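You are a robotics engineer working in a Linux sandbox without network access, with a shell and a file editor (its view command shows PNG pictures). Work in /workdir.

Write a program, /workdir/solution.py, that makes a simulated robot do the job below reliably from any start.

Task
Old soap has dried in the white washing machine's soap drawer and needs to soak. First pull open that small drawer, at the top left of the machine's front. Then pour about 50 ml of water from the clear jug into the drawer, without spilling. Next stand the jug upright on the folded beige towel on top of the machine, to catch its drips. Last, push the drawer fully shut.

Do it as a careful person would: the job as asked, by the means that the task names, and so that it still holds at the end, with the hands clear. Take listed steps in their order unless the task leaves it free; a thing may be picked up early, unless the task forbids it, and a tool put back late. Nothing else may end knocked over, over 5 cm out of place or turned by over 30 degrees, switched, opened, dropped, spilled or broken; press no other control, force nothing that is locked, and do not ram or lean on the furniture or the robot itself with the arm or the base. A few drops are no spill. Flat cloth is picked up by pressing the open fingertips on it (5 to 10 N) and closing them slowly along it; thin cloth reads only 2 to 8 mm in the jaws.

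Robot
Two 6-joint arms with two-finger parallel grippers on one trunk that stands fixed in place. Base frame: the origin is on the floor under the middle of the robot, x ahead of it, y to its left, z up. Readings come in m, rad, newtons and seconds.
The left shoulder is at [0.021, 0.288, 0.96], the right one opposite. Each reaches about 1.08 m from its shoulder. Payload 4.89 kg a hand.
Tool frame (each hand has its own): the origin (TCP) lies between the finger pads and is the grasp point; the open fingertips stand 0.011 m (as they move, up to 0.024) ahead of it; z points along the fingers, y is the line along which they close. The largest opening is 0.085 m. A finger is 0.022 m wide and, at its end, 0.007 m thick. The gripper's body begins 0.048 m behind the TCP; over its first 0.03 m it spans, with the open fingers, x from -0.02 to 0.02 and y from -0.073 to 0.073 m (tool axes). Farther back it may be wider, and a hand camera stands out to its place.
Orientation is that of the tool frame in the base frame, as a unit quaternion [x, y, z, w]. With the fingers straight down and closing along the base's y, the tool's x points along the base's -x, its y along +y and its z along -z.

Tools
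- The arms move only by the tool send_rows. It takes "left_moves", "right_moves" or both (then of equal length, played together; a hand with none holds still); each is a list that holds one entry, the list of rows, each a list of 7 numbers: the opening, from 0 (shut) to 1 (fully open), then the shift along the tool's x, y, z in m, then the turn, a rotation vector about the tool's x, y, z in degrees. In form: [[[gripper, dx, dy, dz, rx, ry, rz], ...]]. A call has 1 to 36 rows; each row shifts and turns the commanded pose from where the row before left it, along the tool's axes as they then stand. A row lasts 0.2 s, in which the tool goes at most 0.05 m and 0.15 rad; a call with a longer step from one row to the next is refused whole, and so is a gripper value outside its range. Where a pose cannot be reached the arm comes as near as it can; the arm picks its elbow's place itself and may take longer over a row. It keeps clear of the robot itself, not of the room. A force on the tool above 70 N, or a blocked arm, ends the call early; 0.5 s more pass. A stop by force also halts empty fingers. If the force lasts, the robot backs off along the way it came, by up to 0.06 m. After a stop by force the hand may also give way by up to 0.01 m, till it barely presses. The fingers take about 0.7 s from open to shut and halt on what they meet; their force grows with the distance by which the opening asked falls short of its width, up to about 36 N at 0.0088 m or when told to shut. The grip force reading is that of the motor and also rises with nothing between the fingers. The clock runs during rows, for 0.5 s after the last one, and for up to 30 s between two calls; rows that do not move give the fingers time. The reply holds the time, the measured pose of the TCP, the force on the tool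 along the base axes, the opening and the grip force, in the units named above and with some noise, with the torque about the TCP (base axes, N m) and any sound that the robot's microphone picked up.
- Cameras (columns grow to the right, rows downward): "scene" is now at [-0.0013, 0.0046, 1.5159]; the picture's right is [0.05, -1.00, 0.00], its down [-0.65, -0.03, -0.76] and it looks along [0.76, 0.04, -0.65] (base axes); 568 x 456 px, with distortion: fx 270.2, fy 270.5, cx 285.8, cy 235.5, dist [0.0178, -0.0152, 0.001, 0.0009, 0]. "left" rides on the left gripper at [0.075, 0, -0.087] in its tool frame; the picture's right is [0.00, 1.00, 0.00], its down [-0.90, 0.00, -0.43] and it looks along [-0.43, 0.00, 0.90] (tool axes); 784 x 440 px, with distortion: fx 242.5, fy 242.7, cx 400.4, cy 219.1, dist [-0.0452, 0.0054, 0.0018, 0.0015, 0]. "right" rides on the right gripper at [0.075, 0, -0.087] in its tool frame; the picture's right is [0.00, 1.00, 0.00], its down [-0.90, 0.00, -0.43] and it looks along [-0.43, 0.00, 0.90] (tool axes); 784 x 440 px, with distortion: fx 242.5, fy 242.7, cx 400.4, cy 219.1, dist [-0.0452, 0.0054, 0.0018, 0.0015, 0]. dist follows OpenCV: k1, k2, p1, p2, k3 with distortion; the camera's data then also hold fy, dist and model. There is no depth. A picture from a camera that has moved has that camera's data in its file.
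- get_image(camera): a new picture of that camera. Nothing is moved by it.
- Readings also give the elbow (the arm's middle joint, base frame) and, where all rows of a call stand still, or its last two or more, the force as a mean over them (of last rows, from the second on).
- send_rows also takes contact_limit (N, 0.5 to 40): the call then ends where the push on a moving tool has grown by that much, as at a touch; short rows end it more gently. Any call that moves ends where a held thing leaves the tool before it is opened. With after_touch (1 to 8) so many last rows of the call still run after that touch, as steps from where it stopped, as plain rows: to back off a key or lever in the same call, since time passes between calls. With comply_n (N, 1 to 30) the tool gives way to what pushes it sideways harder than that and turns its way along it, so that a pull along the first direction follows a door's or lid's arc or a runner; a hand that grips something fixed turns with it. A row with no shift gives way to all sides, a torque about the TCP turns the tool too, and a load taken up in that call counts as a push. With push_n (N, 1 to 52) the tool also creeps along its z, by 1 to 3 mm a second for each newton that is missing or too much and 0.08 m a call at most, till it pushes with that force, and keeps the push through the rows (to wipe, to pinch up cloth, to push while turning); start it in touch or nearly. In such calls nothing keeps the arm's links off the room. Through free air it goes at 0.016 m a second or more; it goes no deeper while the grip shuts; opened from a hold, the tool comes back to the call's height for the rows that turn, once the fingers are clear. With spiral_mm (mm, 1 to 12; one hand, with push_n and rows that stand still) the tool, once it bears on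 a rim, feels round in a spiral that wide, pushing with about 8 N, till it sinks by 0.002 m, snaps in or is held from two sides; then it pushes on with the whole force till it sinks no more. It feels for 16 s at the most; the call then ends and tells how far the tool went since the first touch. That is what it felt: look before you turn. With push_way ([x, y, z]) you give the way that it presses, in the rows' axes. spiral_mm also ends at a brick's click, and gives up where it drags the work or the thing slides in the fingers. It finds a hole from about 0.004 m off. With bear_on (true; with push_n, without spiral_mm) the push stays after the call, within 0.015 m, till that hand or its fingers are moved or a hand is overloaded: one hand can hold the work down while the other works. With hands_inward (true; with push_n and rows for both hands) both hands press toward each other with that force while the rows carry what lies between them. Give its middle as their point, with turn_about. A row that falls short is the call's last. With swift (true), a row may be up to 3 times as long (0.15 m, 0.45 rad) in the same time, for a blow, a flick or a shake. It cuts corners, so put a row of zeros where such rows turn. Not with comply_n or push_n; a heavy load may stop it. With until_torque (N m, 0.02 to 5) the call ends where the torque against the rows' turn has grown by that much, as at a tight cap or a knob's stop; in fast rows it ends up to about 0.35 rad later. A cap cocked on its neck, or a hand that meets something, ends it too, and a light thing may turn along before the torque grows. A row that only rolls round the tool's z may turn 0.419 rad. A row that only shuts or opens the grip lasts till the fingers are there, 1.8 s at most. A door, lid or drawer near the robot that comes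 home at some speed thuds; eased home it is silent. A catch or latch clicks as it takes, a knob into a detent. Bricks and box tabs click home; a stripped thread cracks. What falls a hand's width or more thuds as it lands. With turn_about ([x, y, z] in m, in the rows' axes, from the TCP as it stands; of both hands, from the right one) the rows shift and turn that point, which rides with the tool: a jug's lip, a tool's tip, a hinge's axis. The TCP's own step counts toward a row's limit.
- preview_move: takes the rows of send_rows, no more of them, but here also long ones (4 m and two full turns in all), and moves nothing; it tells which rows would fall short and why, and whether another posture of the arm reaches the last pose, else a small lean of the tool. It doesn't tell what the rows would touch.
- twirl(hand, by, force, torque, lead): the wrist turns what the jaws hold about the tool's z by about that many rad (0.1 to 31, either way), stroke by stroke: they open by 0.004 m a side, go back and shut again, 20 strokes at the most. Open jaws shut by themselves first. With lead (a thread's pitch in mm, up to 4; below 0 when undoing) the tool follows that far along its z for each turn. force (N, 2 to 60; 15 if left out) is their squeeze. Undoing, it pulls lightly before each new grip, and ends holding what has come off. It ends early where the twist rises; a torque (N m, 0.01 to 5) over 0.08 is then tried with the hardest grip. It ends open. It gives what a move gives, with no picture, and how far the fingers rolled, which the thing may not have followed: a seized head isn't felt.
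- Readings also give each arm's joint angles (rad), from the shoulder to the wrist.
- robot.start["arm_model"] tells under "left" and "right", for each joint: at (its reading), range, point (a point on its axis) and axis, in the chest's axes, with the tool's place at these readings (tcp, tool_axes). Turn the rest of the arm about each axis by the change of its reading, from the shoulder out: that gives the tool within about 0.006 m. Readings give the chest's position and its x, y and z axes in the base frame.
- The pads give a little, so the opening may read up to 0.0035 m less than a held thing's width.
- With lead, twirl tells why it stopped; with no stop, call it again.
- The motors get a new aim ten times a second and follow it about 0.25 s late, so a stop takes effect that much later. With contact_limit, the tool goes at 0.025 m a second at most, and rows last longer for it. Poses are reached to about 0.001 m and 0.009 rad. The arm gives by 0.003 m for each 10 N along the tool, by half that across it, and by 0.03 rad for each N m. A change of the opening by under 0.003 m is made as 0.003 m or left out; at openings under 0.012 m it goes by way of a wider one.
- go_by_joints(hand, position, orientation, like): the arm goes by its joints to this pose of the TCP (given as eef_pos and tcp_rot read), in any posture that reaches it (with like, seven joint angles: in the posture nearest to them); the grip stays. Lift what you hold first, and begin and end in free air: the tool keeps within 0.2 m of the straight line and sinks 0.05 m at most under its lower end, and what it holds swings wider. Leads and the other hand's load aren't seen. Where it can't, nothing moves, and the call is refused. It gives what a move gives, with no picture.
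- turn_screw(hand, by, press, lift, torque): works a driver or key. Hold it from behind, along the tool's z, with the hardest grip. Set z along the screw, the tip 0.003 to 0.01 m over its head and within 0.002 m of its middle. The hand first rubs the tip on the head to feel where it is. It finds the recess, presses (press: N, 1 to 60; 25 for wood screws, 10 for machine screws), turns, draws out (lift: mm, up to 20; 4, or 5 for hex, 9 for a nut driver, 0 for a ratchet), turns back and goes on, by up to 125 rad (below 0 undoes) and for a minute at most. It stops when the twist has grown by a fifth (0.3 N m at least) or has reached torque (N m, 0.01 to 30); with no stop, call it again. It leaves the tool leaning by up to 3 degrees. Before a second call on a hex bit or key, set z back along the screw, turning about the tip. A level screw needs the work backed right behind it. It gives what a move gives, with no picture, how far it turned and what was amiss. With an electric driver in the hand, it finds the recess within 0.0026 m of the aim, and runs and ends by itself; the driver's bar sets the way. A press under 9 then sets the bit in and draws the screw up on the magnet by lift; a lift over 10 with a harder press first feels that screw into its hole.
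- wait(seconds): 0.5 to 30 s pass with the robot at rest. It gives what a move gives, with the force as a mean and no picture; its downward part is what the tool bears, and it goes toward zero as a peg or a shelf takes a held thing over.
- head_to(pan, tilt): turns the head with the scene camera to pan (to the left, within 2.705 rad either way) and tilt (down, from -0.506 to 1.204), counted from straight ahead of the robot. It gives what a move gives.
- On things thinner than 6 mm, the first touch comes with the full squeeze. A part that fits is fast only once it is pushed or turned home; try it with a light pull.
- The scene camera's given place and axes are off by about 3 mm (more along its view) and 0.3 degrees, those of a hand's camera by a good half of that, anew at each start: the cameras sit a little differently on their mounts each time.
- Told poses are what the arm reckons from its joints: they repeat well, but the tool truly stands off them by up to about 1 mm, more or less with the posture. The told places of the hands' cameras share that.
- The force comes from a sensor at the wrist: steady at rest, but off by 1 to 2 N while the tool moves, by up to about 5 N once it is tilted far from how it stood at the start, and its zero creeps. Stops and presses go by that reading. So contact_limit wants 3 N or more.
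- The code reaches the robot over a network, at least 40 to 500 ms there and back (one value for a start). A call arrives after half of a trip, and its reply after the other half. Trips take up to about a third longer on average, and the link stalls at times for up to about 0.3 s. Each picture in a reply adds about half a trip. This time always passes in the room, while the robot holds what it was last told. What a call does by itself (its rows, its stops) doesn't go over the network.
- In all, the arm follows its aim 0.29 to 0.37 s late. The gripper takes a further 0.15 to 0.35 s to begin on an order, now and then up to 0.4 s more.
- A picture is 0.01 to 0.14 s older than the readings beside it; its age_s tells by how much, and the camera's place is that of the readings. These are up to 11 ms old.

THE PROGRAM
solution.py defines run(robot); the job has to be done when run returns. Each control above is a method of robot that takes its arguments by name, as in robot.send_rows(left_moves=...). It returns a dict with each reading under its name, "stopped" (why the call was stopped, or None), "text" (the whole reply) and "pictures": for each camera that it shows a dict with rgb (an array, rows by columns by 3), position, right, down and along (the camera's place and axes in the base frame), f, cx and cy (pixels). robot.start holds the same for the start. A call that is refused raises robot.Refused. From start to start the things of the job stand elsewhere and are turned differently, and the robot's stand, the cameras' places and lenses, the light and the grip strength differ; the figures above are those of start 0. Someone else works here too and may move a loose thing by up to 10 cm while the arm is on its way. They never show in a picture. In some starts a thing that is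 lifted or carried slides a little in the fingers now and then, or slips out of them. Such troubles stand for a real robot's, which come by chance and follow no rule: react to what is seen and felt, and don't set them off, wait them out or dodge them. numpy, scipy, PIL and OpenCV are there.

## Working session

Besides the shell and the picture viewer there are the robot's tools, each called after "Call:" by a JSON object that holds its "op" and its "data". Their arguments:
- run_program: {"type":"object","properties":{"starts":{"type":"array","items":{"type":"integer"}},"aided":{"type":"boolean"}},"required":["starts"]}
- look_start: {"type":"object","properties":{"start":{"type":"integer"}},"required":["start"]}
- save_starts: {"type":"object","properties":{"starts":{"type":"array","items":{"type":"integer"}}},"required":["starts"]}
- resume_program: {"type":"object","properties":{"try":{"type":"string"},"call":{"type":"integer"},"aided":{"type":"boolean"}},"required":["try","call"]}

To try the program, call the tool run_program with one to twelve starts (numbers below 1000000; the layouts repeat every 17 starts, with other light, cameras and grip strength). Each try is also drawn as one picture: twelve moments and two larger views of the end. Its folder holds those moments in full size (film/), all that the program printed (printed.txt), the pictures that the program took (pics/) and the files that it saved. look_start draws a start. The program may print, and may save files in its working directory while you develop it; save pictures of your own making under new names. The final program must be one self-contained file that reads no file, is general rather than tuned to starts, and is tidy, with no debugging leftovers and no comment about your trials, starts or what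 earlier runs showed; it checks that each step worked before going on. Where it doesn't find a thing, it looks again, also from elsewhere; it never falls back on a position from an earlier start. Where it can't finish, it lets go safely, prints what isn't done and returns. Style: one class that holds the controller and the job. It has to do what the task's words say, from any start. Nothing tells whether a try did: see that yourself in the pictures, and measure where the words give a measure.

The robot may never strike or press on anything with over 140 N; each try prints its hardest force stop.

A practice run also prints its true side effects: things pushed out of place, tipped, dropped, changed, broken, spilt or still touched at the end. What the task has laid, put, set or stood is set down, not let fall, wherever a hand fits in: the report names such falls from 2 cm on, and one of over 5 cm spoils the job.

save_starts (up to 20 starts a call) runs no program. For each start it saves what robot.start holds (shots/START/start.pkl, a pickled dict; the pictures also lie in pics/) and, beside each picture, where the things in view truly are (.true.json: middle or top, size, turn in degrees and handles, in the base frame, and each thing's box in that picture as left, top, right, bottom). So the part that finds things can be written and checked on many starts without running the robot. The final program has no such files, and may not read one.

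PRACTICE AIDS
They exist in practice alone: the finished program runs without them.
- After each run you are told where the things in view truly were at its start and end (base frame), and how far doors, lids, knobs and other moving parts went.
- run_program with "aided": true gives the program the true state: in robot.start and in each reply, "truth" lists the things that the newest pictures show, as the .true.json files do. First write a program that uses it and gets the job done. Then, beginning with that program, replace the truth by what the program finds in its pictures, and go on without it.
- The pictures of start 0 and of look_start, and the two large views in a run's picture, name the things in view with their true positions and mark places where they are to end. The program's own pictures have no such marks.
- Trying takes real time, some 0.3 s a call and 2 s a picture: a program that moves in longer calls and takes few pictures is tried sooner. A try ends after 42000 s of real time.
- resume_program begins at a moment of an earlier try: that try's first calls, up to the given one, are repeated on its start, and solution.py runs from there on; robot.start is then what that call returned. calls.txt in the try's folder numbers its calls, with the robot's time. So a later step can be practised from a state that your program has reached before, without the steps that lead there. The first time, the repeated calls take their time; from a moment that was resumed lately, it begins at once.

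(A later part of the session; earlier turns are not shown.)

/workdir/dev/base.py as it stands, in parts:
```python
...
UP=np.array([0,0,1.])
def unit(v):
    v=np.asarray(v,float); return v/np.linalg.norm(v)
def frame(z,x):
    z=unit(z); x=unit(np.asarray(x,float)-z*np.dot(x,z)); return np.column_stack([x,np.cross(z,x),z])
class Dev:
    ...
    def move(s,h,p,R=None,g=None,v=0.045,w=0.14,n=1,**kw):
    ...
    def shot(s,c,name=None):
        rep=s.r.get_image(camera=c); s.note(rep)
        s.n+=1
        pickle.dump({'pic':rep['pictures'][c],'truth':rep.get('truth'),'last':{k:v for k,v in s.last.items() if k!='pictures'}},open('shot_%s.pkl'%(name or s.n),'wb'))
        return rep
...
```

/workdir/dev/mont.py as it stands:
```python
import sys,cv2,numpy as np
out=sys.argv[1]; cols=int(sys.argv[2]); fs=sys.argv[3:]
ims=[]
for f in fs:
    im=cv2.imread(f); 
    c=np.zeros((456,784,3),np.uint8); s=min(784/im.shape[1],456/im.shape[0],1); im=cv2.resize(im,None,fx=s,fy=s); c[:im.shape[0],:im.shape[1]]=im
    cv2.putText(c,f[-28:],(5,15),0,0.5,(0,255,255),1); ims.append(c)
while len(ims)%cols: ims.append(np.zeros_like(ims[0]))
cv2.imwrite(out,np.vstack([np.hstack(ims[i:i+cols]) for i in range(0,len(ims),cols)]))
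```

```bash
cd /workdir; cat > dev/kin.py <<'EOF'
import numpy as np
from scipy.spatial.transform import Rotation as Rot
LO=np.array([-2.967,-1.658,0.035,-1.152,-2.967,-3.054]); HI=np.array([2.967,1.955,2.862,4.765,2.967,3.054])
def rx(a): c,s=np.cos(a),np.sin(a); return np.array([[1,0,0],[0,c,-s],[0,s,c]])
def ry(a): c,s=np.cos(a),np.sin(a); return np.array([[c,0,s],[0,1,0],[-s,0,c]])
def rz(a): c,s=np.cos(a),np.sin(a); return np.array([[c,-s,0],[s,c,0],[0,0,1]])
def R0(s): return np.array([[-1,0,0],[0,0,-s],[0,-s,0.]])
def fk(h,q):
    s=1 if h=='left' else -1
    B=np.array([0.06,0.42*s,0.96]); Z=rz(-s*q[0])
    sh=B+Z@[0,-0.138*s,0]; e0=sh+Z@ry(q[1])@[0,0,0.425]; e1=e0+Z@[0,0.131*s,0]
    w0=e1+Z@ry(q[1]+q[2])@[0,0,0.392]; w1=w0+Z@[0,-0.127*s,0]
    A=Z@ry(q[1]+q[2]-q[3]); W=w1+A@[0.1,0,0]
    R=A@rx(s*q[4])@ry(q[5])@R0(s)
    return W+R[:,2]*0.242,R,np.array([sh,e0,e1,w0,w1,W])
def ik(h,p,R):
    s=1 if h=='left' else -1
    W=p-R[:,2]*0.242-[0.06,0.42*s,0.96]
    r2=W[0]**2+W[1]**2-0.134**2
    if r2<0: return []
    r=np.sqrt(r2); psi=np.arctan2(W[1],W[0])-np.arctan2(-0.134*s,r)
    M=rz(-psi)@R@R0(s).T; out=[]
    for sg in(1,-1):
        b=sg*np.arccos(np.clip(M[1,1],-1,1))
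        th=np.arctan2(sg*M[0,1],sg*M[2,1]); q6=np.arctan2(sg*M[1,0],-sg*M[1,2])
        x,z=r-0.1*np.cos(th),W[2]+0.1*np.sin(th)
        c=(x*x+z*z-0.425**2-0.392**2)/(2*0.425*0.392)
        if abs(c)>1: continue
        q3=np.arccos(c); q2=np.arctan2(x,z)-np.arctan2(0.392*np.sin(q3),0.425+0.392*c)
        q4=(q2+q3-th+1.335)%(2*np.pi)-1.335
        out.append(np.array([-s*psi,q2,q3,q4,s*b,q6]))
    return out
def margin(q): return min((q-LO).min(),(HI-q).min())
EOF
cat > dev/t.py <<'EOF'
import sys; sys.path.insert(0,'dev')
from kin import *
from base import *
d=pickle.load(open('shots/0/start.pkl','rb'))
for h in('left','right'):
    q=np.delete(d[h+'_joint angles'],2); p,R,_=fk(h,q); print(q,p,d[h+'_eef_pos'],ik(h,p,R))
for H in ([0.583,0.076,0.751],[0.36,0.154,0.751]):
  for h in('left','right'):
    for pitch in(0,20,45):
      z=ry(np.radians(pitch))@[1,0,0]
      for x in([0,1,0],[0,-1,0],[0,0,1],[0,0,-1]):
        print(H,h,pitch,x,[(q.round(2),round(margin(q),2)) for q in ik(h,np.array(H),frame(z,x))])
EOF
python3 dev/t.py
```

```text
[ 0.288 -0.101  1.459  1.356  1.571  0.288] [0.4437 0.1666 1.2234] [0.4433, 0.1665, 1.2231] [array([ 0.288, -0.101,  1.459,  1.356,  1.571,  0.288]), array([ 0.288 ,  0.3991,  0.8777,  4.4163, -1.571 , -2.8536])]
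[ 0.129 -0.021  1.379  1.358  1.571  0.129] [ 0.5131 -0.2262  1.2257] [0.5131, -0.2261, 1.2256] [array([ 0.129 ,  0.5079,  0.7076,  4.3571, -1.571 , -3.0126]), array([ 0.129, -0.021,  1.379,  1.358,  1.571,  0.129])]
[0.583, 0.076, 0.751] left 0 [0, 1, 0] [(array([ 0.58,  1.37,  1.75,  4.7 ,  2.15, -1.57]), np.float64(0.07)), (array([ 0.58,  0.88,  2.01,  1.32, -2.15,  1.57]), np.float64(0.82))]
[0.583, 0.076, 0.751] left 0 [0, -1, 0] [(array([0.58, 1.37, 1.75, 4.7 , 2.15, 1.57]), np.float64(0.07)), (array([ 0.58,  0.88,  2.01,  1.32, -2.15, -1.57]), np.float64(0.82))]
[0.583, 0.076, 0.751] left 0 [0, 0, 1] [(array([0.58, 1.37, 1.75, 4.7 , 2.15, 3.14]), np.float64(-0.09)), (array([ 0.58,  0.88,  2.01,  1.32, -2.15, -0.  ]), np.float64(0.82))]
[0.583, 0.076, 0.751] left 0 [0, 0, -1] [(array([0.58, 1.37, 1.75, 4.7 , 2.15, 0.  ]), np.float64(0.07)), (array([ 0.58,  0.88,  2.01,  1.32, -2.15, -3.14]), np.float64(-0.09))]
[0.583, 0.076, 0.751] left 20 [0, 1, 0] [(array([ 0.56,  1.15,  1.98,  4.29,  2.09, -1.36]), np.float64(0.47)), (array([ 0.56,  0.75,  1.91,  0.68, -2.09,  1.78]), np.float64(0.87))]
[0.583, 0.076, 0.751] left 20 [0, -1, 0] [(array([0.56, 1.15, 1.98, 4.29, 2.09, 1.78]), np.float64(0.47)), (array([ 0.56,  0.75,  1.91,  0.68, -2.09, -1.36]), np.float64(0.87))]
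[0.583, 0.076, 0.751] left 20 [0, 0, 1] [(array([ 0.56,  1.15,  1.98,  4.29,  2.09, -2.93]), np.float64(0.12)), (array([ 0.56,  0.75,  1.91,  0.68, -2.09,  0.21]), np.float64(0.87))]
[0.583, 0.076, 0.751] left 20 [0, 0, -1] [(array([0.56, 1.15, 1.98, 4.29, 2.09, 0.21]), np.float64(0.47)), (array([ 0.56,  0.75,  1.91,  0.68, -2.09, -2.93]), np.float64(0.12))]
[0.583, 0.076, 0.751] left 45 [0, 1, 0] [(array([ 0.5 ,  0.85,  2.09,  3.66,  1.92, -1.2 ]), np.float64(0.77)), (array([ 0.5 ,  0.73,  1.67, -0.02, -1.92,  1.94]), np.float64(1.05))]
[0.583, 0.076, 0.751] left 45 [0, -1, 0] [(array([0.5 , 0.85, 2.09, 3.66, 1.92, 1.94]), np.float64(0.77)), (array([ 0.5 ,  0.73,  1.67, -0.02, -1.92, -1.2 ]), np.float64(1.05))]
[0.583, 0.076, 0.751] left 45 [0, 0, 1] [(array([ 0.5 ,  0.85,  2.09,  3.66,  1.92, -2.77]), np.float64(0.28)), (array([ 0.5 ,  0.73,  1.67, -0.02, -1.92,  0.37]), np.float64(1.05))]
[0.583, 0.076, 0.751] left 45 [0, 0, -1] [(array([0.5 , 0.85, 2.09, 3.66, 1.92, 0.37]), np.float64(0.77)), (array([ 0.5 ,  0.73,  1.67, -0.02, -1.92, -2.77]), np.float64(0.28))]
[0.583, 0.076, 0.751] right 0 [0, 1, 0] [(array([ 0.82,  1.  ,  1.62,  1.05, -2.39, -1.57]), np.float64(0.58)), (array([0.82, 1.43, 1.36, 4.37, 2.39, 1.57]), np.float64(0.4))]
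[0.583, 0.076, 0.751] right 0 [0, -1, 0] [(array([ 0.82,  1.  ,  1.62,  1.05, -2.39,  1.57]), np.float64(0.58)), (array([ 0.82,  1.43,  1.36,  4.37,  2.39, -1.57]), np.float64(0.4))]
[0.583, 0.076, 0.751] right 0 [0, 0, 1] [(array([ 0.82,  1.  ,  1.62,  1.05, -2.39,  0.  ]), np.float64(0.58)), (array([ 0.82,  1.43,  1.36,  4.37,  2.39, -3.14]), np.float64(-0.09))]
[0.583, 0.076, 0.751] right 0 [0, 0, -1] [(array([ 0.82,  1.  ,  1.62,  1.05, -2.39,  3.14]), np.float64(-0.09)), (array([ 0.82,  1.43,  1.36,  4.37,  2.39, -0.  ]), np.float64(0.4))]
[0.583, 0.076, 0.751] right 20 [0, 1, 0] [(array([ 0.8 ,  0.94,  1.46,  0.35, -2.31, -1.23]), np.float64(0.66)), (array([0.8 , 1.19, 1.64, 3.92, 2.31, 1.91]), np.float64(0.66))]
[0.583, 0.076, 0.751] right 20 [0, -1, 0] [(array([ 0.8 ,  0.94,  1.46,  0.35, -2.31,  1.91]), np.float64(0.66)), (array([ 0.8 ,  1.19,  1.64,  3.92,  2.31, -1.23]), np.float64(0.66))]
[0.583, 0.076, 0.751] right 20 [0, 0, 1] [(array([ 0.8 ,  0.94,  1.46,  0.35, -2.31,  0.34]), np.float64(0.66)), (array([ 0.8 ,  1.19,  1.64,  3.92,  2.31, -2.8 ]), np.float64(0.25))]
[0.583, 0.076, 0.751] right 20 [0, 0, -1] [(array([ 0.8 ,  0.94,  1.46,  0.35, -2.31, -2.8 ]), np.float64(0.25)), (array([0.8 , 1.19, 1.64, 3.92, 2.31, 0.34]), np.float64(0.66))]
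[0.583, 0.076, 0.751] right 45 [0, 1, 0] [(array([ 0.73,  0.96,  1.2 , -0.33, -2.06, -1.01]), np.float64(0.82)), (array([0.73, 0.93, 1.76, 3.33, 2.06, 2.14]), np.float64(0.9))]
[0.583, 0.076, 0.751] right 45 [0, -1, 0] [(array([ 0.73,  0.96,  1.2 , -0.33, -2.06,  2.14]), np.float64(0.82)), (array([ 0.73,  0.93,  1.76,  3.33,  2.06, -1.01]), np.float64(0.9))]
[0.583, 0.076, 0.751] right 45 [0, 0, 1] [(array([ 0.73,  0.96,  1.2 , -0.33, -2.06,  0.57]), np.float64(0.82)), (array([ 0.73,  0.93,  1.76,  3.33,  2.06, -2.58]), np.float64(0.48))]
[0.583, 0.076, 0.751] right 45 [0, 0, -1] [(array([ 0.73,  0.96,  1.2 , -0.33, -2.06, -2.58]), np.float64(0.48)), (array([0.73, 0.93, 1.76, 3.33, 2.06, 0.57]), np.float64(0.9))]
[0.36, 0.154, 0.751] left 0 [0, 1, 0] [(array([ 0.84,  1.49,  2.15, -1.07,  2.41, -1.57]), np.float64(0.08)), (array([ 0.84,  0.87,  2.5 ,  1.8 , -2.41,  1.57]), np.float64(0.37))]
[0.36, 0.154, 0.751] left 0 [0, -1, 0] [(array([ 0.84,  1.49,  2.15, -1.07,  2.41,  1.57]), np.float64(0.08)), (array([ 0.84,  0.87,  2.5 ,  1.8 , -2.41, -1.57]), np.float64(0.37))]
[0.36, 0.154, 0.751] left 0 [0, 0, 1] [(array([ 0.84,  1.49,  2.15, -1.07,  2.41,  3.14]), np.float64(-0.09)), (array([ 0.84,  0.87,  2.5 ,  1.8 , -2.41, -0.  ]), np.float64(0.37))]
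[0.36, 0.154, 0.751] left 0 [0, 0, -1] [(array([ 0.84,  1.49,  2.15, -1.07,  2.41,  0.  ]), np.float64(0.08)), (array([ 0.84,  0.87,  2.5 ,  1.8 , -2.41, -3.14]), np.float64(-0.09))]
[0.36, 0.154, 0.751] left 20 [0, 1, 0] [(array([ 0.8 ,  1.3 ,  2.42,  4.81,  2.31, -1.23]), np.float64(-0.05)), (array([ 0.8 ,  0.6 ,  2.42,  0.97, -2.31,  1.91]), np.float64(0.44))]
[0.36, 0.154, 0.751] left 20 [0, -1, 0] [(array([0.8 , 1.3 , 2.42, 4.81, 2.31, 1.91]), np.float64(-0.05)), (array([ 0.8 ,  0.6 ,  2.42,  0.97, -2.31, -1.23]), np.float64(0.44))]
[0.36, 0.154, 0.751] left 20 [0, 0, 1] [(array([ 0.8 ,  1.3 ,  2.42,  4.81,  2.31, -2.8 ]), np.float64(-0.05)), (array([ 0.8 ,  0.6 ,  2.42,  0.97, -2.31,  0.34]), np.float64(0.44))]
[0.36, 0.154, 0.751] left 20 [0, 0, -1] [(array([0.8 , 1.3 , 2.42, 4.81, 2.31, 0.34]), np.float64(-0.05)), (array([ 0.8 ,  0.6 ,  2.42,  0.97, -2.31, -2.8 ]), np.float64(0.25))]
[0.36, 0.154, 0.751] left 45 [0, 1, 0] [(array([ 0.65,  0.91,  2.63,  4.2 ,  2.01, -1.08]), np.float64(0.24)), (array([ 0.65,  0.45,  2.28,  0.26, -2.01,  2.06]), np.float64(0.58))]
[0.36, 0.154, 0.751] left 45 [0, -1, 0] [(array([0.65, 0.91, 2.63, 4.2 , 2.01, 2.06]), np.float64(0.24)), (array([ 0.65,  0.45,  2.28,  0.26, -2.01, -1.08]), np.float64(0.58))]
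[0.36, 0.154, 0.751] left 45 [0, 0, 1] [(array([ 0.65,  0.91,  2.63,  4.2 ,  2.01, -2.65]), np.float64(0.24)), (array([ 0.65,  0.45,  2.28,  0.26, -2.01,  0.49]), np.float64(0.58))]
[0.36, 0.154, 0.751] left 45 [0, 0, -1] [(array([0.65, 0.91, 2.63, 4.2 , 2.01, 0.49]), np.float64(0.24)), (array([ 0.65,  0.45,  2.28,  0.26, -2.01, -2.65]), np.float64(0.4))]
[0.36, 0.154, 0.751] right 0 [0, 1, 0] [(array([ 1.24,  1.01,  1.59,  1.03, -2.81, -1.57]), np.float64(0.16)), (array([1.24, 1.44, 1.34, 4.35, 2.81, 1.57]), np.float64(0.16))]
[0.36, 0.154, 0.751] right 0 [0, -1, 0] [(array([ 1.24,  1.01,  1.59,  1.03, -2.81,  1.57]), np.float64(0.16)), (array([ 1.24,  1.44,  1.34,  4.35,  2.81, -1.57]), np.float64(0.16))]
[0.36, 0.154, 0.751] right 0 [0, 0, 1] [(array([ 1.24,  1.01,  1.59,  1.03, -2.81,  0.  ]), np.float64(0.16)), (array([ 1.24,  1.44,  1.34,  4.35,  2.81, -3.14]), np.float64(-0.09))]
[0.36, 0.154, 0.751] right 0 [0, 0, -1] [(array([ 1.24,  1.01,  1.59,  1.03, -2.81,  3.14]), np.float64(-0.09)), (array([ 1.24,  1.44,  1.34,  4.35,  2.81, -0.  ]), np.float64(0.16))]
[0.36, 0.154, 0.751] right 20 [0, 1, 0] [(array([ 1.21,  1.02,  1.35, -0.  , -2.65, -0.83]), np.float64(0.32)), (array([1.21, 1.13, 1.74, 3.63, 2.65, 2.31]), np.float64(0.32))]
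[0.36, 0.154, 0.751] right 20 [0, -1, 0] [(array([ 1.21,  1.02,  1.35, -0.  , -2.65,  2.31]), np.float64(0.32)), (array([ 1.21,  1.13,  1.74,  3.63,  2.65, -0.83]), np.float64(0.32))]
[0.36, 0.154, 0.751] right 20 [0, 0, 1] [(array([ 1.21,  1.02,  1.35, -0.  , -2.65,  0.74]), np.float64(0.32)), (array([ 1.21,  1.13,  1.74,  3.63,  2.65, -2.4 ]), np.float64(0.32))]
[0.36, 0.154, 0.751] right 20 [0, 0, -1] [(array([ 1.21,  1.02,  1.35, -0.  , -2.65, -2.4 ]), np.float64(0.32)), (array([1.21, 1.13, 1.74, 3.63, 2.65, 0.74]), np.float64(0.32))]
[0.36, 0.154, 0.751] right 45 [0, 1, 0] [(array([ 1.12,  0.98,  1.24, -0.51, -2.26, -0.6 ]), np.float64(0.64)), (array([1.12, 0.85, 1.87, 3.13, 2.26, 2.54]), np.float64(0.51))]
[0.36, 0.154, 0.751] right 45 [0, -1, 0] [(array([ 1.12,  0.98,  1.24, -0.51, -2.26,  2.54]), np.float64(0.51)), (array([ 1.12,  0.85,  1.87,  3.13,  2.26, -0.6 ]), np.float64(0.71))]
[0.36, 0.154, 0.751] right 45 [0, 0, 1] [(array([ 1.12,  0.98,  1.24, -0.51, -2.26,  0.97]), np.float64(0.64)), (array([ 1.12,  0.85,  1.87,  3.13,  2.26, -2.17]), np.float64(0.71))]
[0.36, 0.154, 0.751] right 45 [0, 0, -1] [(array([ 1.12,  0.98,  1.24, -0.51, -2.26, -2.17]), np.float64(0.64)), (array([1.12, 0.85, 1.87, 3.13, 2.26, 0.97]), np.float64(0.71))]
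```

```bash
cd /workdir; cat > dev/e2.py <<'EOF'
def run(robot):
    d=Dev(robot)
    dr=d.T['washing machine soap drawer']; H=np.array(dr['handles'][0]); ax=unit(dr['axis']); lf=np.cross(ax,UP)
    J=np.array(d.T['water jug']['centre'])
    def zz(p): return -ax*np.cos(np.radians(p))-UP*np.sin(np.radians(p))
    d.move('left',H+ax*0.12+UP*0.2,frame(zz(70),-UP+ax))
    d.move('left',H+ax*0.08+UP*0.06,frame(zz(70),-UP+ax)); d.shot('left','a')
    d.move('left',H+ax*0.06+UP*0.0,frame(zz(30),-UP+ax)); d.shot('left','b')
    d.move('left',H+ax*0.04-UP*0.02,frame(zz(20),-UP+ax)); d.shot('left','c')
    d.move('left',H+ax*0.07+UP*0.02,frame(zz(25),lf)); d.shot('left','d')
    d.move('left',H+ax*0.05+UP*0.0+lf*0.05,frame(zz(20),lf)); d.shot('left','e')
    d.move('left',H+ax*0.07+UP*0.06+lf*0.05,frame(zz(40),lf)); d.shot('left','f')
EOF
cat dev/base.py dev/e2.py > solution.py
```

```text
(no output)
```

Call:
{"op": "run_program", "data": {"starts": [0], "aided": true}}

```text
start 0: the program ran to its end; ended at 14 s after 13 calls; force stops 0; side effects: none; picture: runs/003_start0/film.png
truly, at the start (base frame, m): washing machine soap drawer middle [0.687, 0.063, 0.77], slid to 0.0 (shut 0.0, open 0.2); water jug middle [0.739, 0.032, 0.93], turned -85.0 degrees; folded hand towel middle [0.75, -0.25, 0.878], turned -150.0 degrees
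truly, at the end (base frame, m): washing machine soap drawer middle [0.687, 0.063, 0.77], slid to 0.0 (shut 0.0, open 0.2); water jug middle [0.739, 0.032, 0.93], turned -85.0 degrees; folded hand towel middle [0.75, -0.25, 0.878], turned -150.0 degrees; washing machine program dial middle [0.58, -0.109, 0.776], turned to -0.0 degrees (shut 0.0, open 315.0)
truly, parts that move: washing machine soap drawer slides from 0 (shut) to 200 (open) mm: 0 at the start, 0 to 0 on the way, 0 at the end; washing machine program dial turns from 0 (shut) to 315 (open) degrees: -0 at the start, -0 to -0 on the way, -0 at the end; washing machine power button slides from 0 (shut) to 2 (open) mm: -0 at the start, -0 to -0 on the way, -0 at the end; washing machine door turns from 0 (shut) to 130 (open) degrees: 0 at the start, 0 to 0 on the way, 0 at the end
left t 2.2 at [0.4632 0.086  0.9516] err 0.0008 0.005 F [1.4, 0.8, -1.3] M [-0.1, 0.11, -0.04] w 0.0852 0.1 q [0.501, 0.073, 0.0, 2.145, 2.538, 1.714, 0.394] None []
left t 3.8 at [0.5028 0.0827 0.8105] err 0.0007 0.004 F [2.0, 1.1, -0.6] M [-0.12, 0.22, -0.05] w 0.0852 0.1 q [0.466, 0.436, 0.0, 2.182, 2.941, 1.702, 0.361] None []
left t 5.9 at [0.5226 0.0814 0.7512] err 0.0009 0.007 F [2.8, 2.5, -1.4] M [-0.16, 0.01, -0.27] w 0.0852 0.0 q [0.569, 1.025, 0.0, 2.196, 4.208, 1.986, 0.262] None []
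left t 7.5 at [0.5425 0.0793 0.7309] err 0.0006 0.003 F [2.0, 2.6, -2.2] M [-0.14, -0.21, -0.33] w 0.0852 0.0 q [0.567, 1.208, 0.0, 2.051, 4.44, 2.026, 0.178] None []
left t 11.0 at [0.5129 0.082  0.7704] err 0.0008 0.006 F [2.3, 2.8, -1.9] M [-0.16, -0.11, -0.35] w 0.0852 0.0 q [0.595, 1.038, 0.0, 2.204, 4.316, 2.035, -1.333] None []
left t 12.4 at [0.5365 0.13   0.7512] err 0.0007 0.004 F [1.2, 2.3, -2.0] M [-0.11, -0.22, -0.29] w 0.0852 0.0 q [0.457, 1.175, 0.0, 2.183, 4.555, 1.923, -1.433] None []
left t 14.1 at [0.517  0.1319 0.8103] err 0.0009 0.003 F [2.3, 1.8, -2.1] M [-0.16, -0.04, -0.17] w 0.0852 0.0 q [0.435, 0.707, 0.0, 2.384, 3.93, 1.841, -1.337] None []
```

```bash
cd /workdir; python3 dev/mont.py pics/a.png 2 $(ls runs/003_start0/pics/*_left.png | tail -6)
```

```text
(no output)
```

View /workdir/pics/a.png

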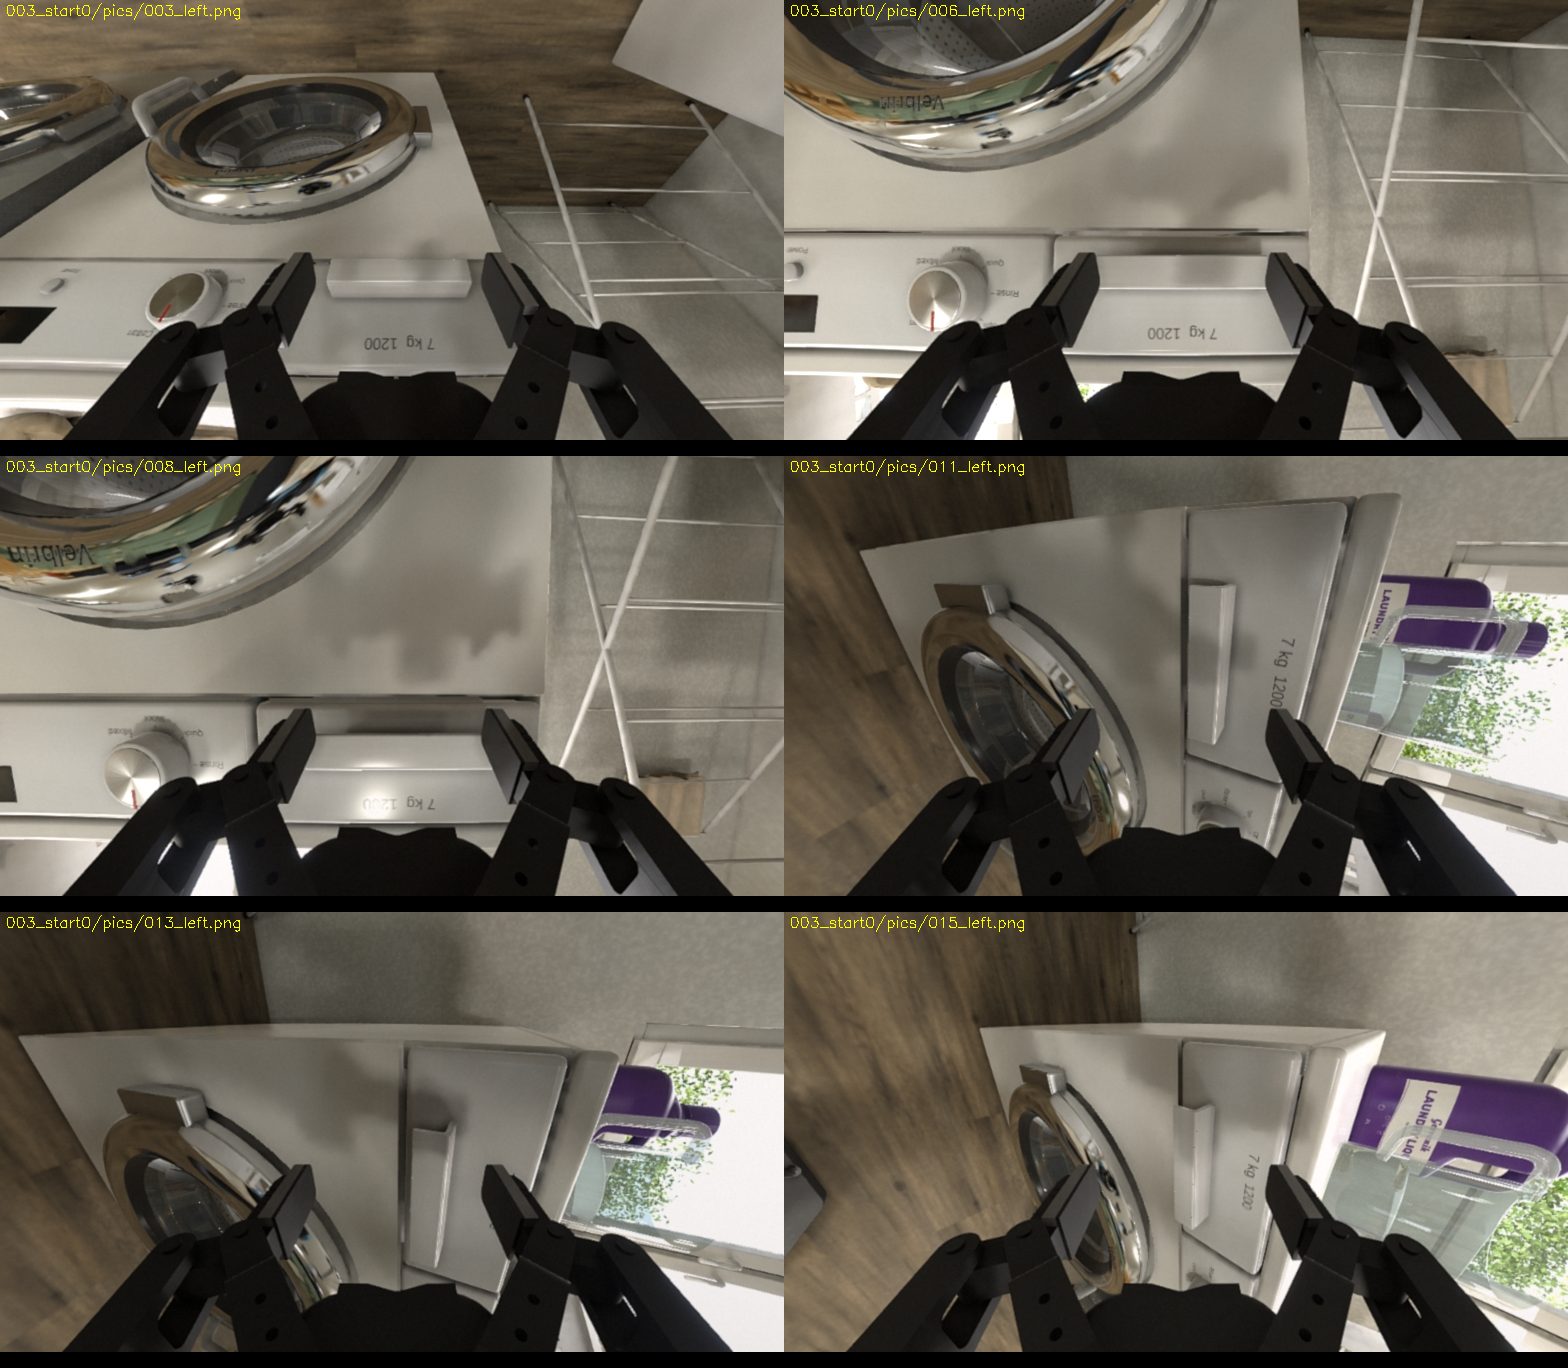

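```bash
cd /workdir; cat > dev/cam.py <<'EOF'
import numpy as np, cv2, pickle, json
np.set_printoptions(precision=4, suppress=True, linewidth=200)
def load(f):
    if f.endswith('.pkl'): return pickle.load(open(f,'rb'))['pic']
    p=json.load(open(f[:-4]+'.json')); p={k:(np.array(v) if isinstance(v,list) else v) for k,v in p.items()}
    p['rgb']=cv2.imread(f)[...,::-1].copy(); return p
def proj(p,X):
    X=np.asarray(X,float)-p['position']
    z=X@p['along']; x=X@p['right']/z; y=X@p['down']/z
    k1,k2,p1,p2,k3=p['dist']; r=x*x+y*y; g=1+k1*r+k2*r*r+k3*r**3
    return np.stack([p['f']*(x*g+2*p1*x*y+p2*(r+2*x*x))+p['cx'],p['fy']*(y*g+p1*(r+2*y*y)+2*p2*x*y)+p['cy']],-1)
def ray(p,uv):
    K=np.array([[p['f'],0,p['cx']],[0,p['fy'],p['cy']],[0,0,1]])
    n=cv2.undistortPointsIter(np.array(uv,float).reshape(-1,1,2),K,np.array(p['dist'],float),None,None,(3,30,1e-9))[:,0]
    d=n[:,:1]*p['right']+n[:,1:]*p['down']+p['along']
    return (d/np.linalg.norm(d,axis=1,keepdims=True)).reshape(np.shape(uv)[:-1]+(3,))
def tri(obs):
    A=np.zeros((3,3));b=np.zeros(3)
    for p,uv in obs:
        d=ray(p,uv);M=np.eye(3)-np.outer(d,d);A+=M;b+=M@p['position']
    X=np.linalg.solve(A,b); return X,[np.round(proj(p,X)-uv,1).tolist() for p,uv in obs]
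def rect(p,o,u,v,nu,nv,res):
    a,b=np.meshgrid(np.arange(nu),np.arange(nv))
    X=np.array(o)+a[...,None]*res*np.array(u)+b[...,None]*res*np.array(v)
    uv=proj(p,X).astype(np.float32)
    return cv2.remap(p['rgb'],uv[...,0],uv[...,1],cv2.INTER_CUBIC)
def crop(p,x0,y0,x1,y1,k=4):
    im=cv2.resize(p['rgb'][y0:y1,x0:x1],None,fx=k,fy=k,interpolation=cv2.INTER_CUBIC)
    for x in range((x0//20+1)*20,x1,20):
        cv2.line(im,(int((x-x0+.5)*k),0),(int((x-x0+.5)*k),8),(255,0,0),1); cv2.putText(im,str(x),(int((x-x0)*k)-10,20),0,0.4,(255,0,0),1)
    for y in range((y0//20+1)*20,y1,20):
        cv2.line(im,(0,int((y-y0+.5)*k)),(8,int((y-y0+.5)*k)),(255,0,0),1); cv2.putText(im,str(y),(10,int((y-y0)*k)+5),0,0.4,(255,0,0),1)
    return im
def save(f,ims,cols=2):
    h=max(i.shape[0] for i in ims);w=max(i.shape[1] for i in ims);o=[]
    for i in ims:
        if i.ndim==2: i=np.dstack([i]*3)
        c=np.zeros((h,w,3),np.uint8);c[:i.shape[0],:i.shape[1]]=i;o.append(c)
    while len(o)%cols:o.append(np.zeros_like(o[0]))
    cv2.imwrite(f,np.vstack([np.hstack(o[i:i+cols]) for i in range(0,len(o),cols)])[...,::-1])
EOF
cat > dev/t.py <<'EOF'
import sys; sys.path.insert(0,'dev')
from cam import *
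P={k:load(f'runs/003_start0/shot_{k}.pkl') for k in 'abcdef'}
save('pics/a.png',[crop(P['a'],300,230,500,380),crop(P['d'],380,30,620,330,3),crop(P['e'],380,110,630,390,3),crop(P['f'],370,100,620,390,3)])
EOF
python3 dev/t.py
```

```text
(no output)
```

View /workdir/pics/a.png

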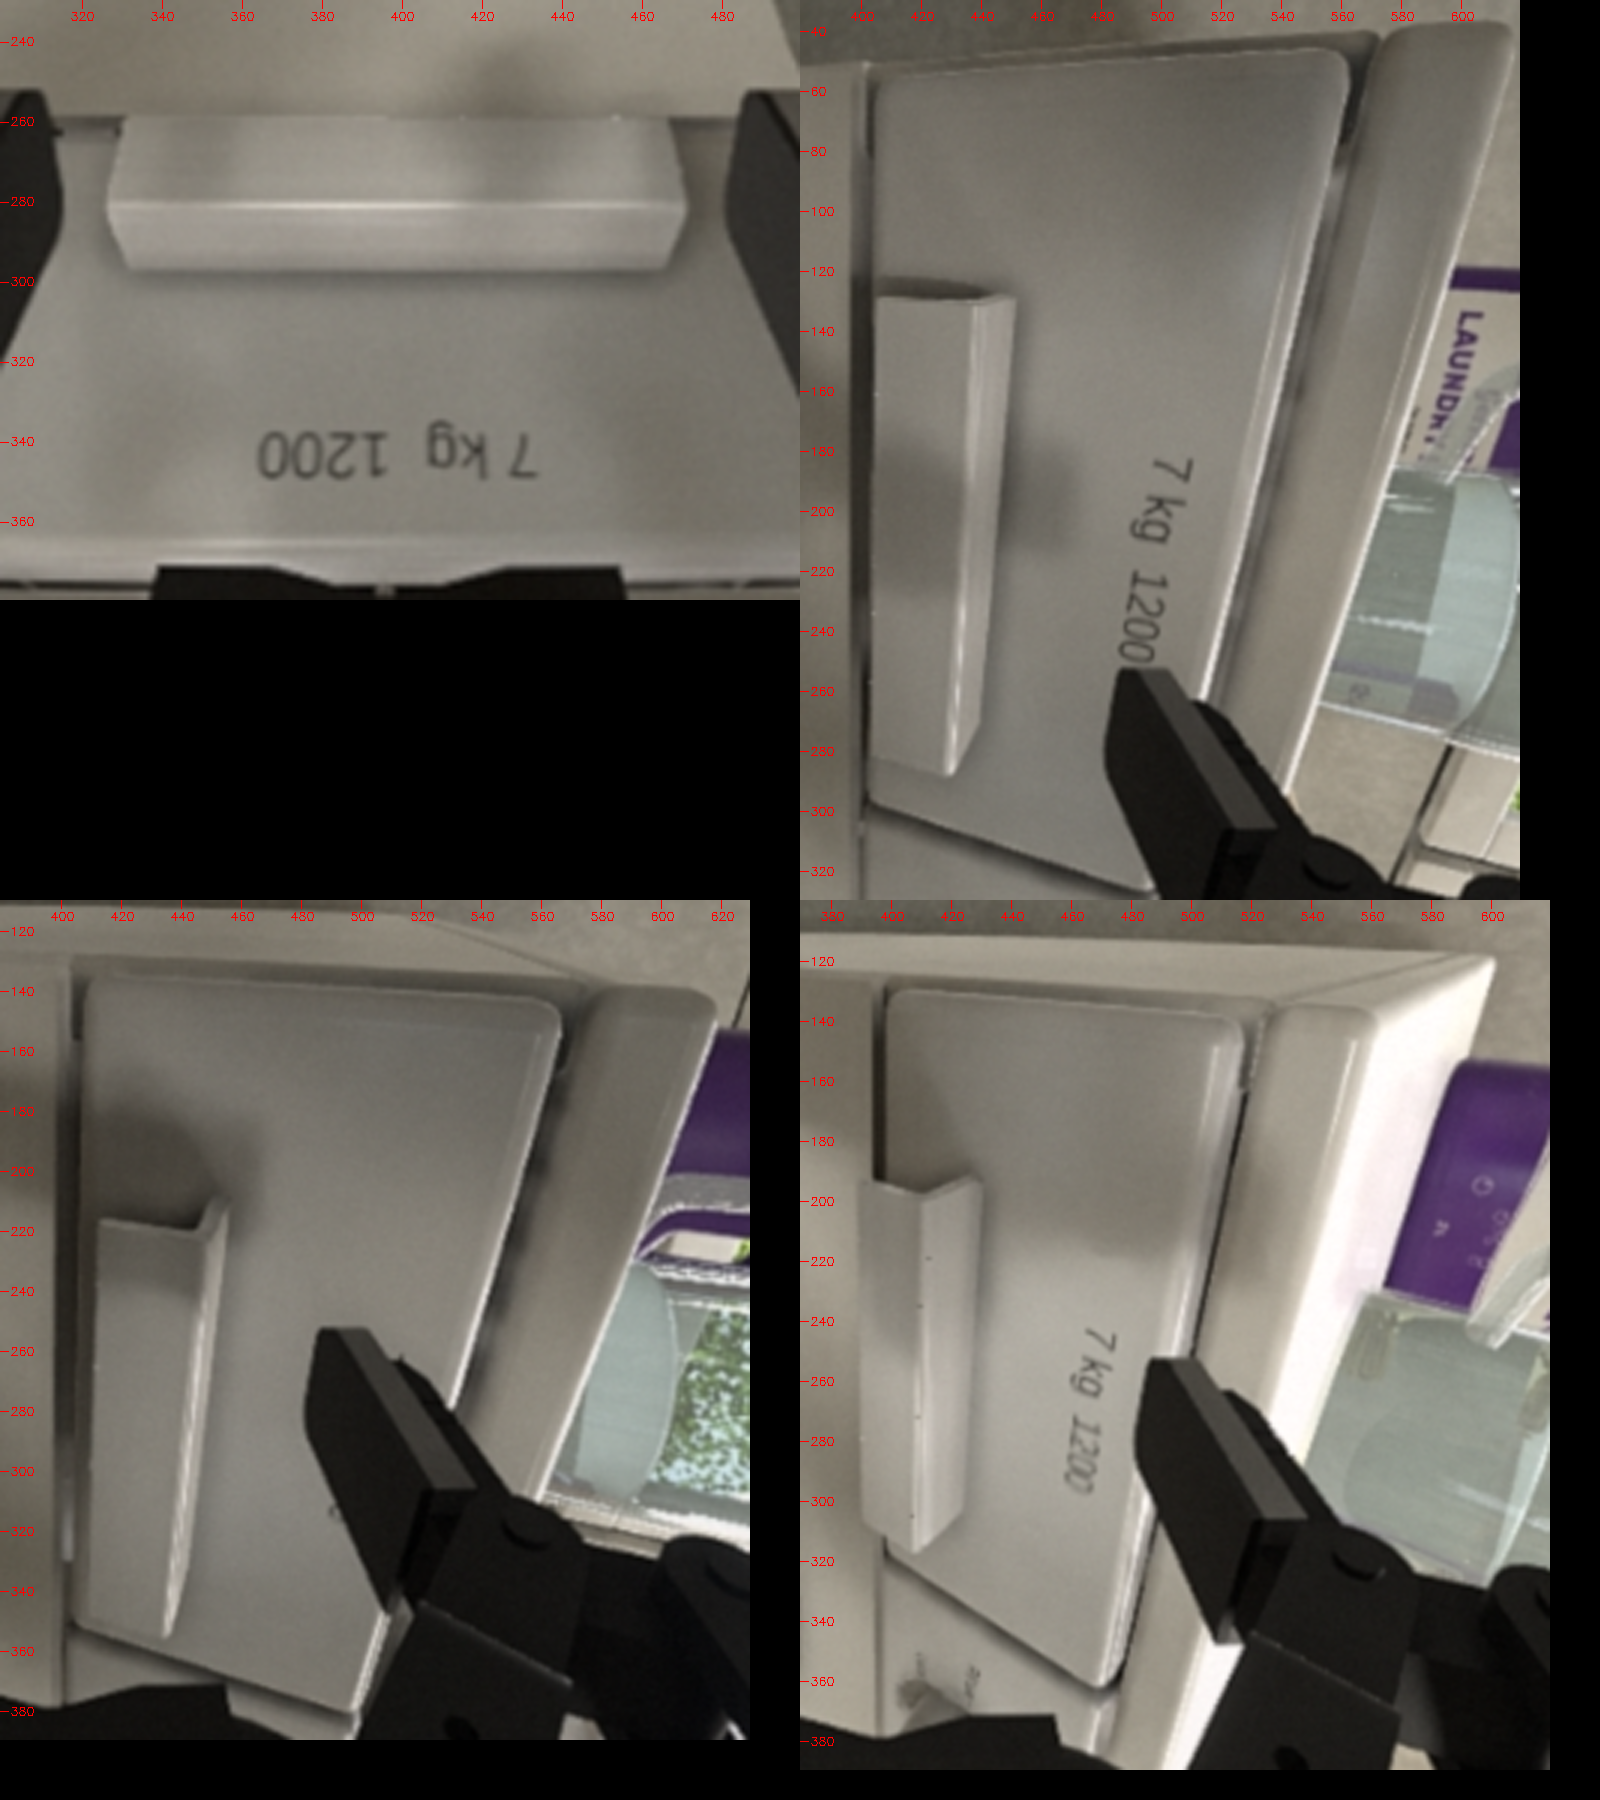

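```bash
cd /workdir; cat > dev/t.py <<'EOF'
import sys; sys.path.insert(0,'dev')
from cam import *
P={k:load(f'runs/003_start0/shot_{k}.pkl') for k in 'abcdef'}
H=np.array([0.583,0.076,0.0]); a=np.radians(-4.6); F=np.array([[np.cos(a),np.sin(a),0],[-np.sin(a),np.cos(a),0],[0,0,1]])
def T(n,**o):
    X,r=tri([(P[k],np.array(v,float)) for k,v in o.items()]); print(n,F@(X-H),r)
T('lip bottom left',a=(466,258.5),d=(405,128),e=(413,216),f=(390,192.5))
T('lip top left',a=(470.5,281),d=(439,131),e=(449,221),f=(410,197))
T('root left',a=(466,296.5),d=(451,129),e=(456,214),f=(430,193))
T('lip bottom right',a=(331,258.5),d=(403.5,282),e=(409,348),f=(390,308))
T('lip top right',a=(326.5,281),d=(429,288),e=(436,355),f=(409,317))
T('7',a=(434,348),d=(510,183),f=(475,243))
T('panel bl',d=(404,55),e=(409,137),f=(398,130))
T('panel tl',d=(563,46),e=(568,142),f=(517,139))
T('panel br',d=(402,297),e=(404,351),f=(398,318))
T('panel tr',d=(497,327),e=(497,381),f=(473,363))
T('top corner',d=(617,38),e=(619,141),f=(562,138))
EOF
python3 dev/t.py
```

```text
lip bottom left [-0.0002  0.0606  0.7415] [[0.7, 1.8], [-0.4, 0.4], [-1.5, 0.8], [-0.5, -0.3]]
lip top left [-0.      0.0606  0.7634] [[1.2, 1.4], [-1.1, -1.3], [-2.4, 1.0], [1.2, 1.3]]
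root left [0.0198 0.0593 0.7664] [[0.2, 0.4], [-0.0, 0.6], [0.2, -1.7], [-0.7, 1.1]]
lip bottom right [-0.0035 -0.0599  0.7424] [[0.3, 1.2], [-0.5, 0.1], [-0.9, 1.5], [0.4, -0.8]]
lip top right [-0.0016 -0.0596  0.7645] [[0.5, 2.1], [-0.2, 0.2], [-1.5, 0.7], [-0.3, -0.1]]
7 [0.0239 0.0272 0.8078] [[0.2, 1.1], [-1.1, -0.8], [-0.2, 0.7]]
panel bl [0.0234 0.1055 0.7305] [[0.8, -0.7], [-0.9, -0.0], [0.1, 0.5]]
panel tl [0.0307 0.106  0.8226] [[0.2, -1.2], [-0.9, 1.5], [0.6, -0.5]]
panel br [ 0.0238 -0.1051  0.7294] [[0.3, 0.4], [-0.4, 1.1], [0.3, -1.1]]
panel tr [ 0.0306 -0.1111  0.8223] [[-0.1, 0.9], [0.6, -1.3], [-0.6, 0.1]]
top corner [0.0312 0.1086 0.8468] [[0.3, -1.2], [-1.0, 1.0], [0.5, -0.1]]
```

```bash
cd /workdir; cat > dev/t.py <<'EOF'
import sys; sys.path.insert(0,'dev')
from cam import *
P={k:load(f'runs/002_start0/shot_{k}.pkl') for k in ['j1','j2','d1','d2']}
J=np.array([0.739,0.032,0.85]); a=np.radians(-85); u=np.array([np.cos(a),np.sin(a),0]); UP=np.array([0,0,1.])
ims=[]
for k,p in P.items():
    print(p['position'])
    im=rect(p,J-u*0.1+UP*0.19,u,-UP,800,840,0.00025)
    for i in range(0,800,40):
        cv2.line(im,(i,0),(i,10),(255,0,0)); cv2.putText(im,str(i//4-100),(i-8,22),0,0.35,(255,0,0))
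        cv2.line(im,(0,i),(10,i),(255,0,0)); cv2.putText(im,str(190-i//4),(12,i+4),0,0.35,(255,0,0))
    ims.append(im)
save('pics/a.png',ims)
EOF
python3 dev/t.py
```

```text
[0.5086 0.0565 1.1454]
[0.4898 0.0505 0.9793]
[0.4608 0.0572 0.9581]
[0.4545 0.0606 0.9326]
```

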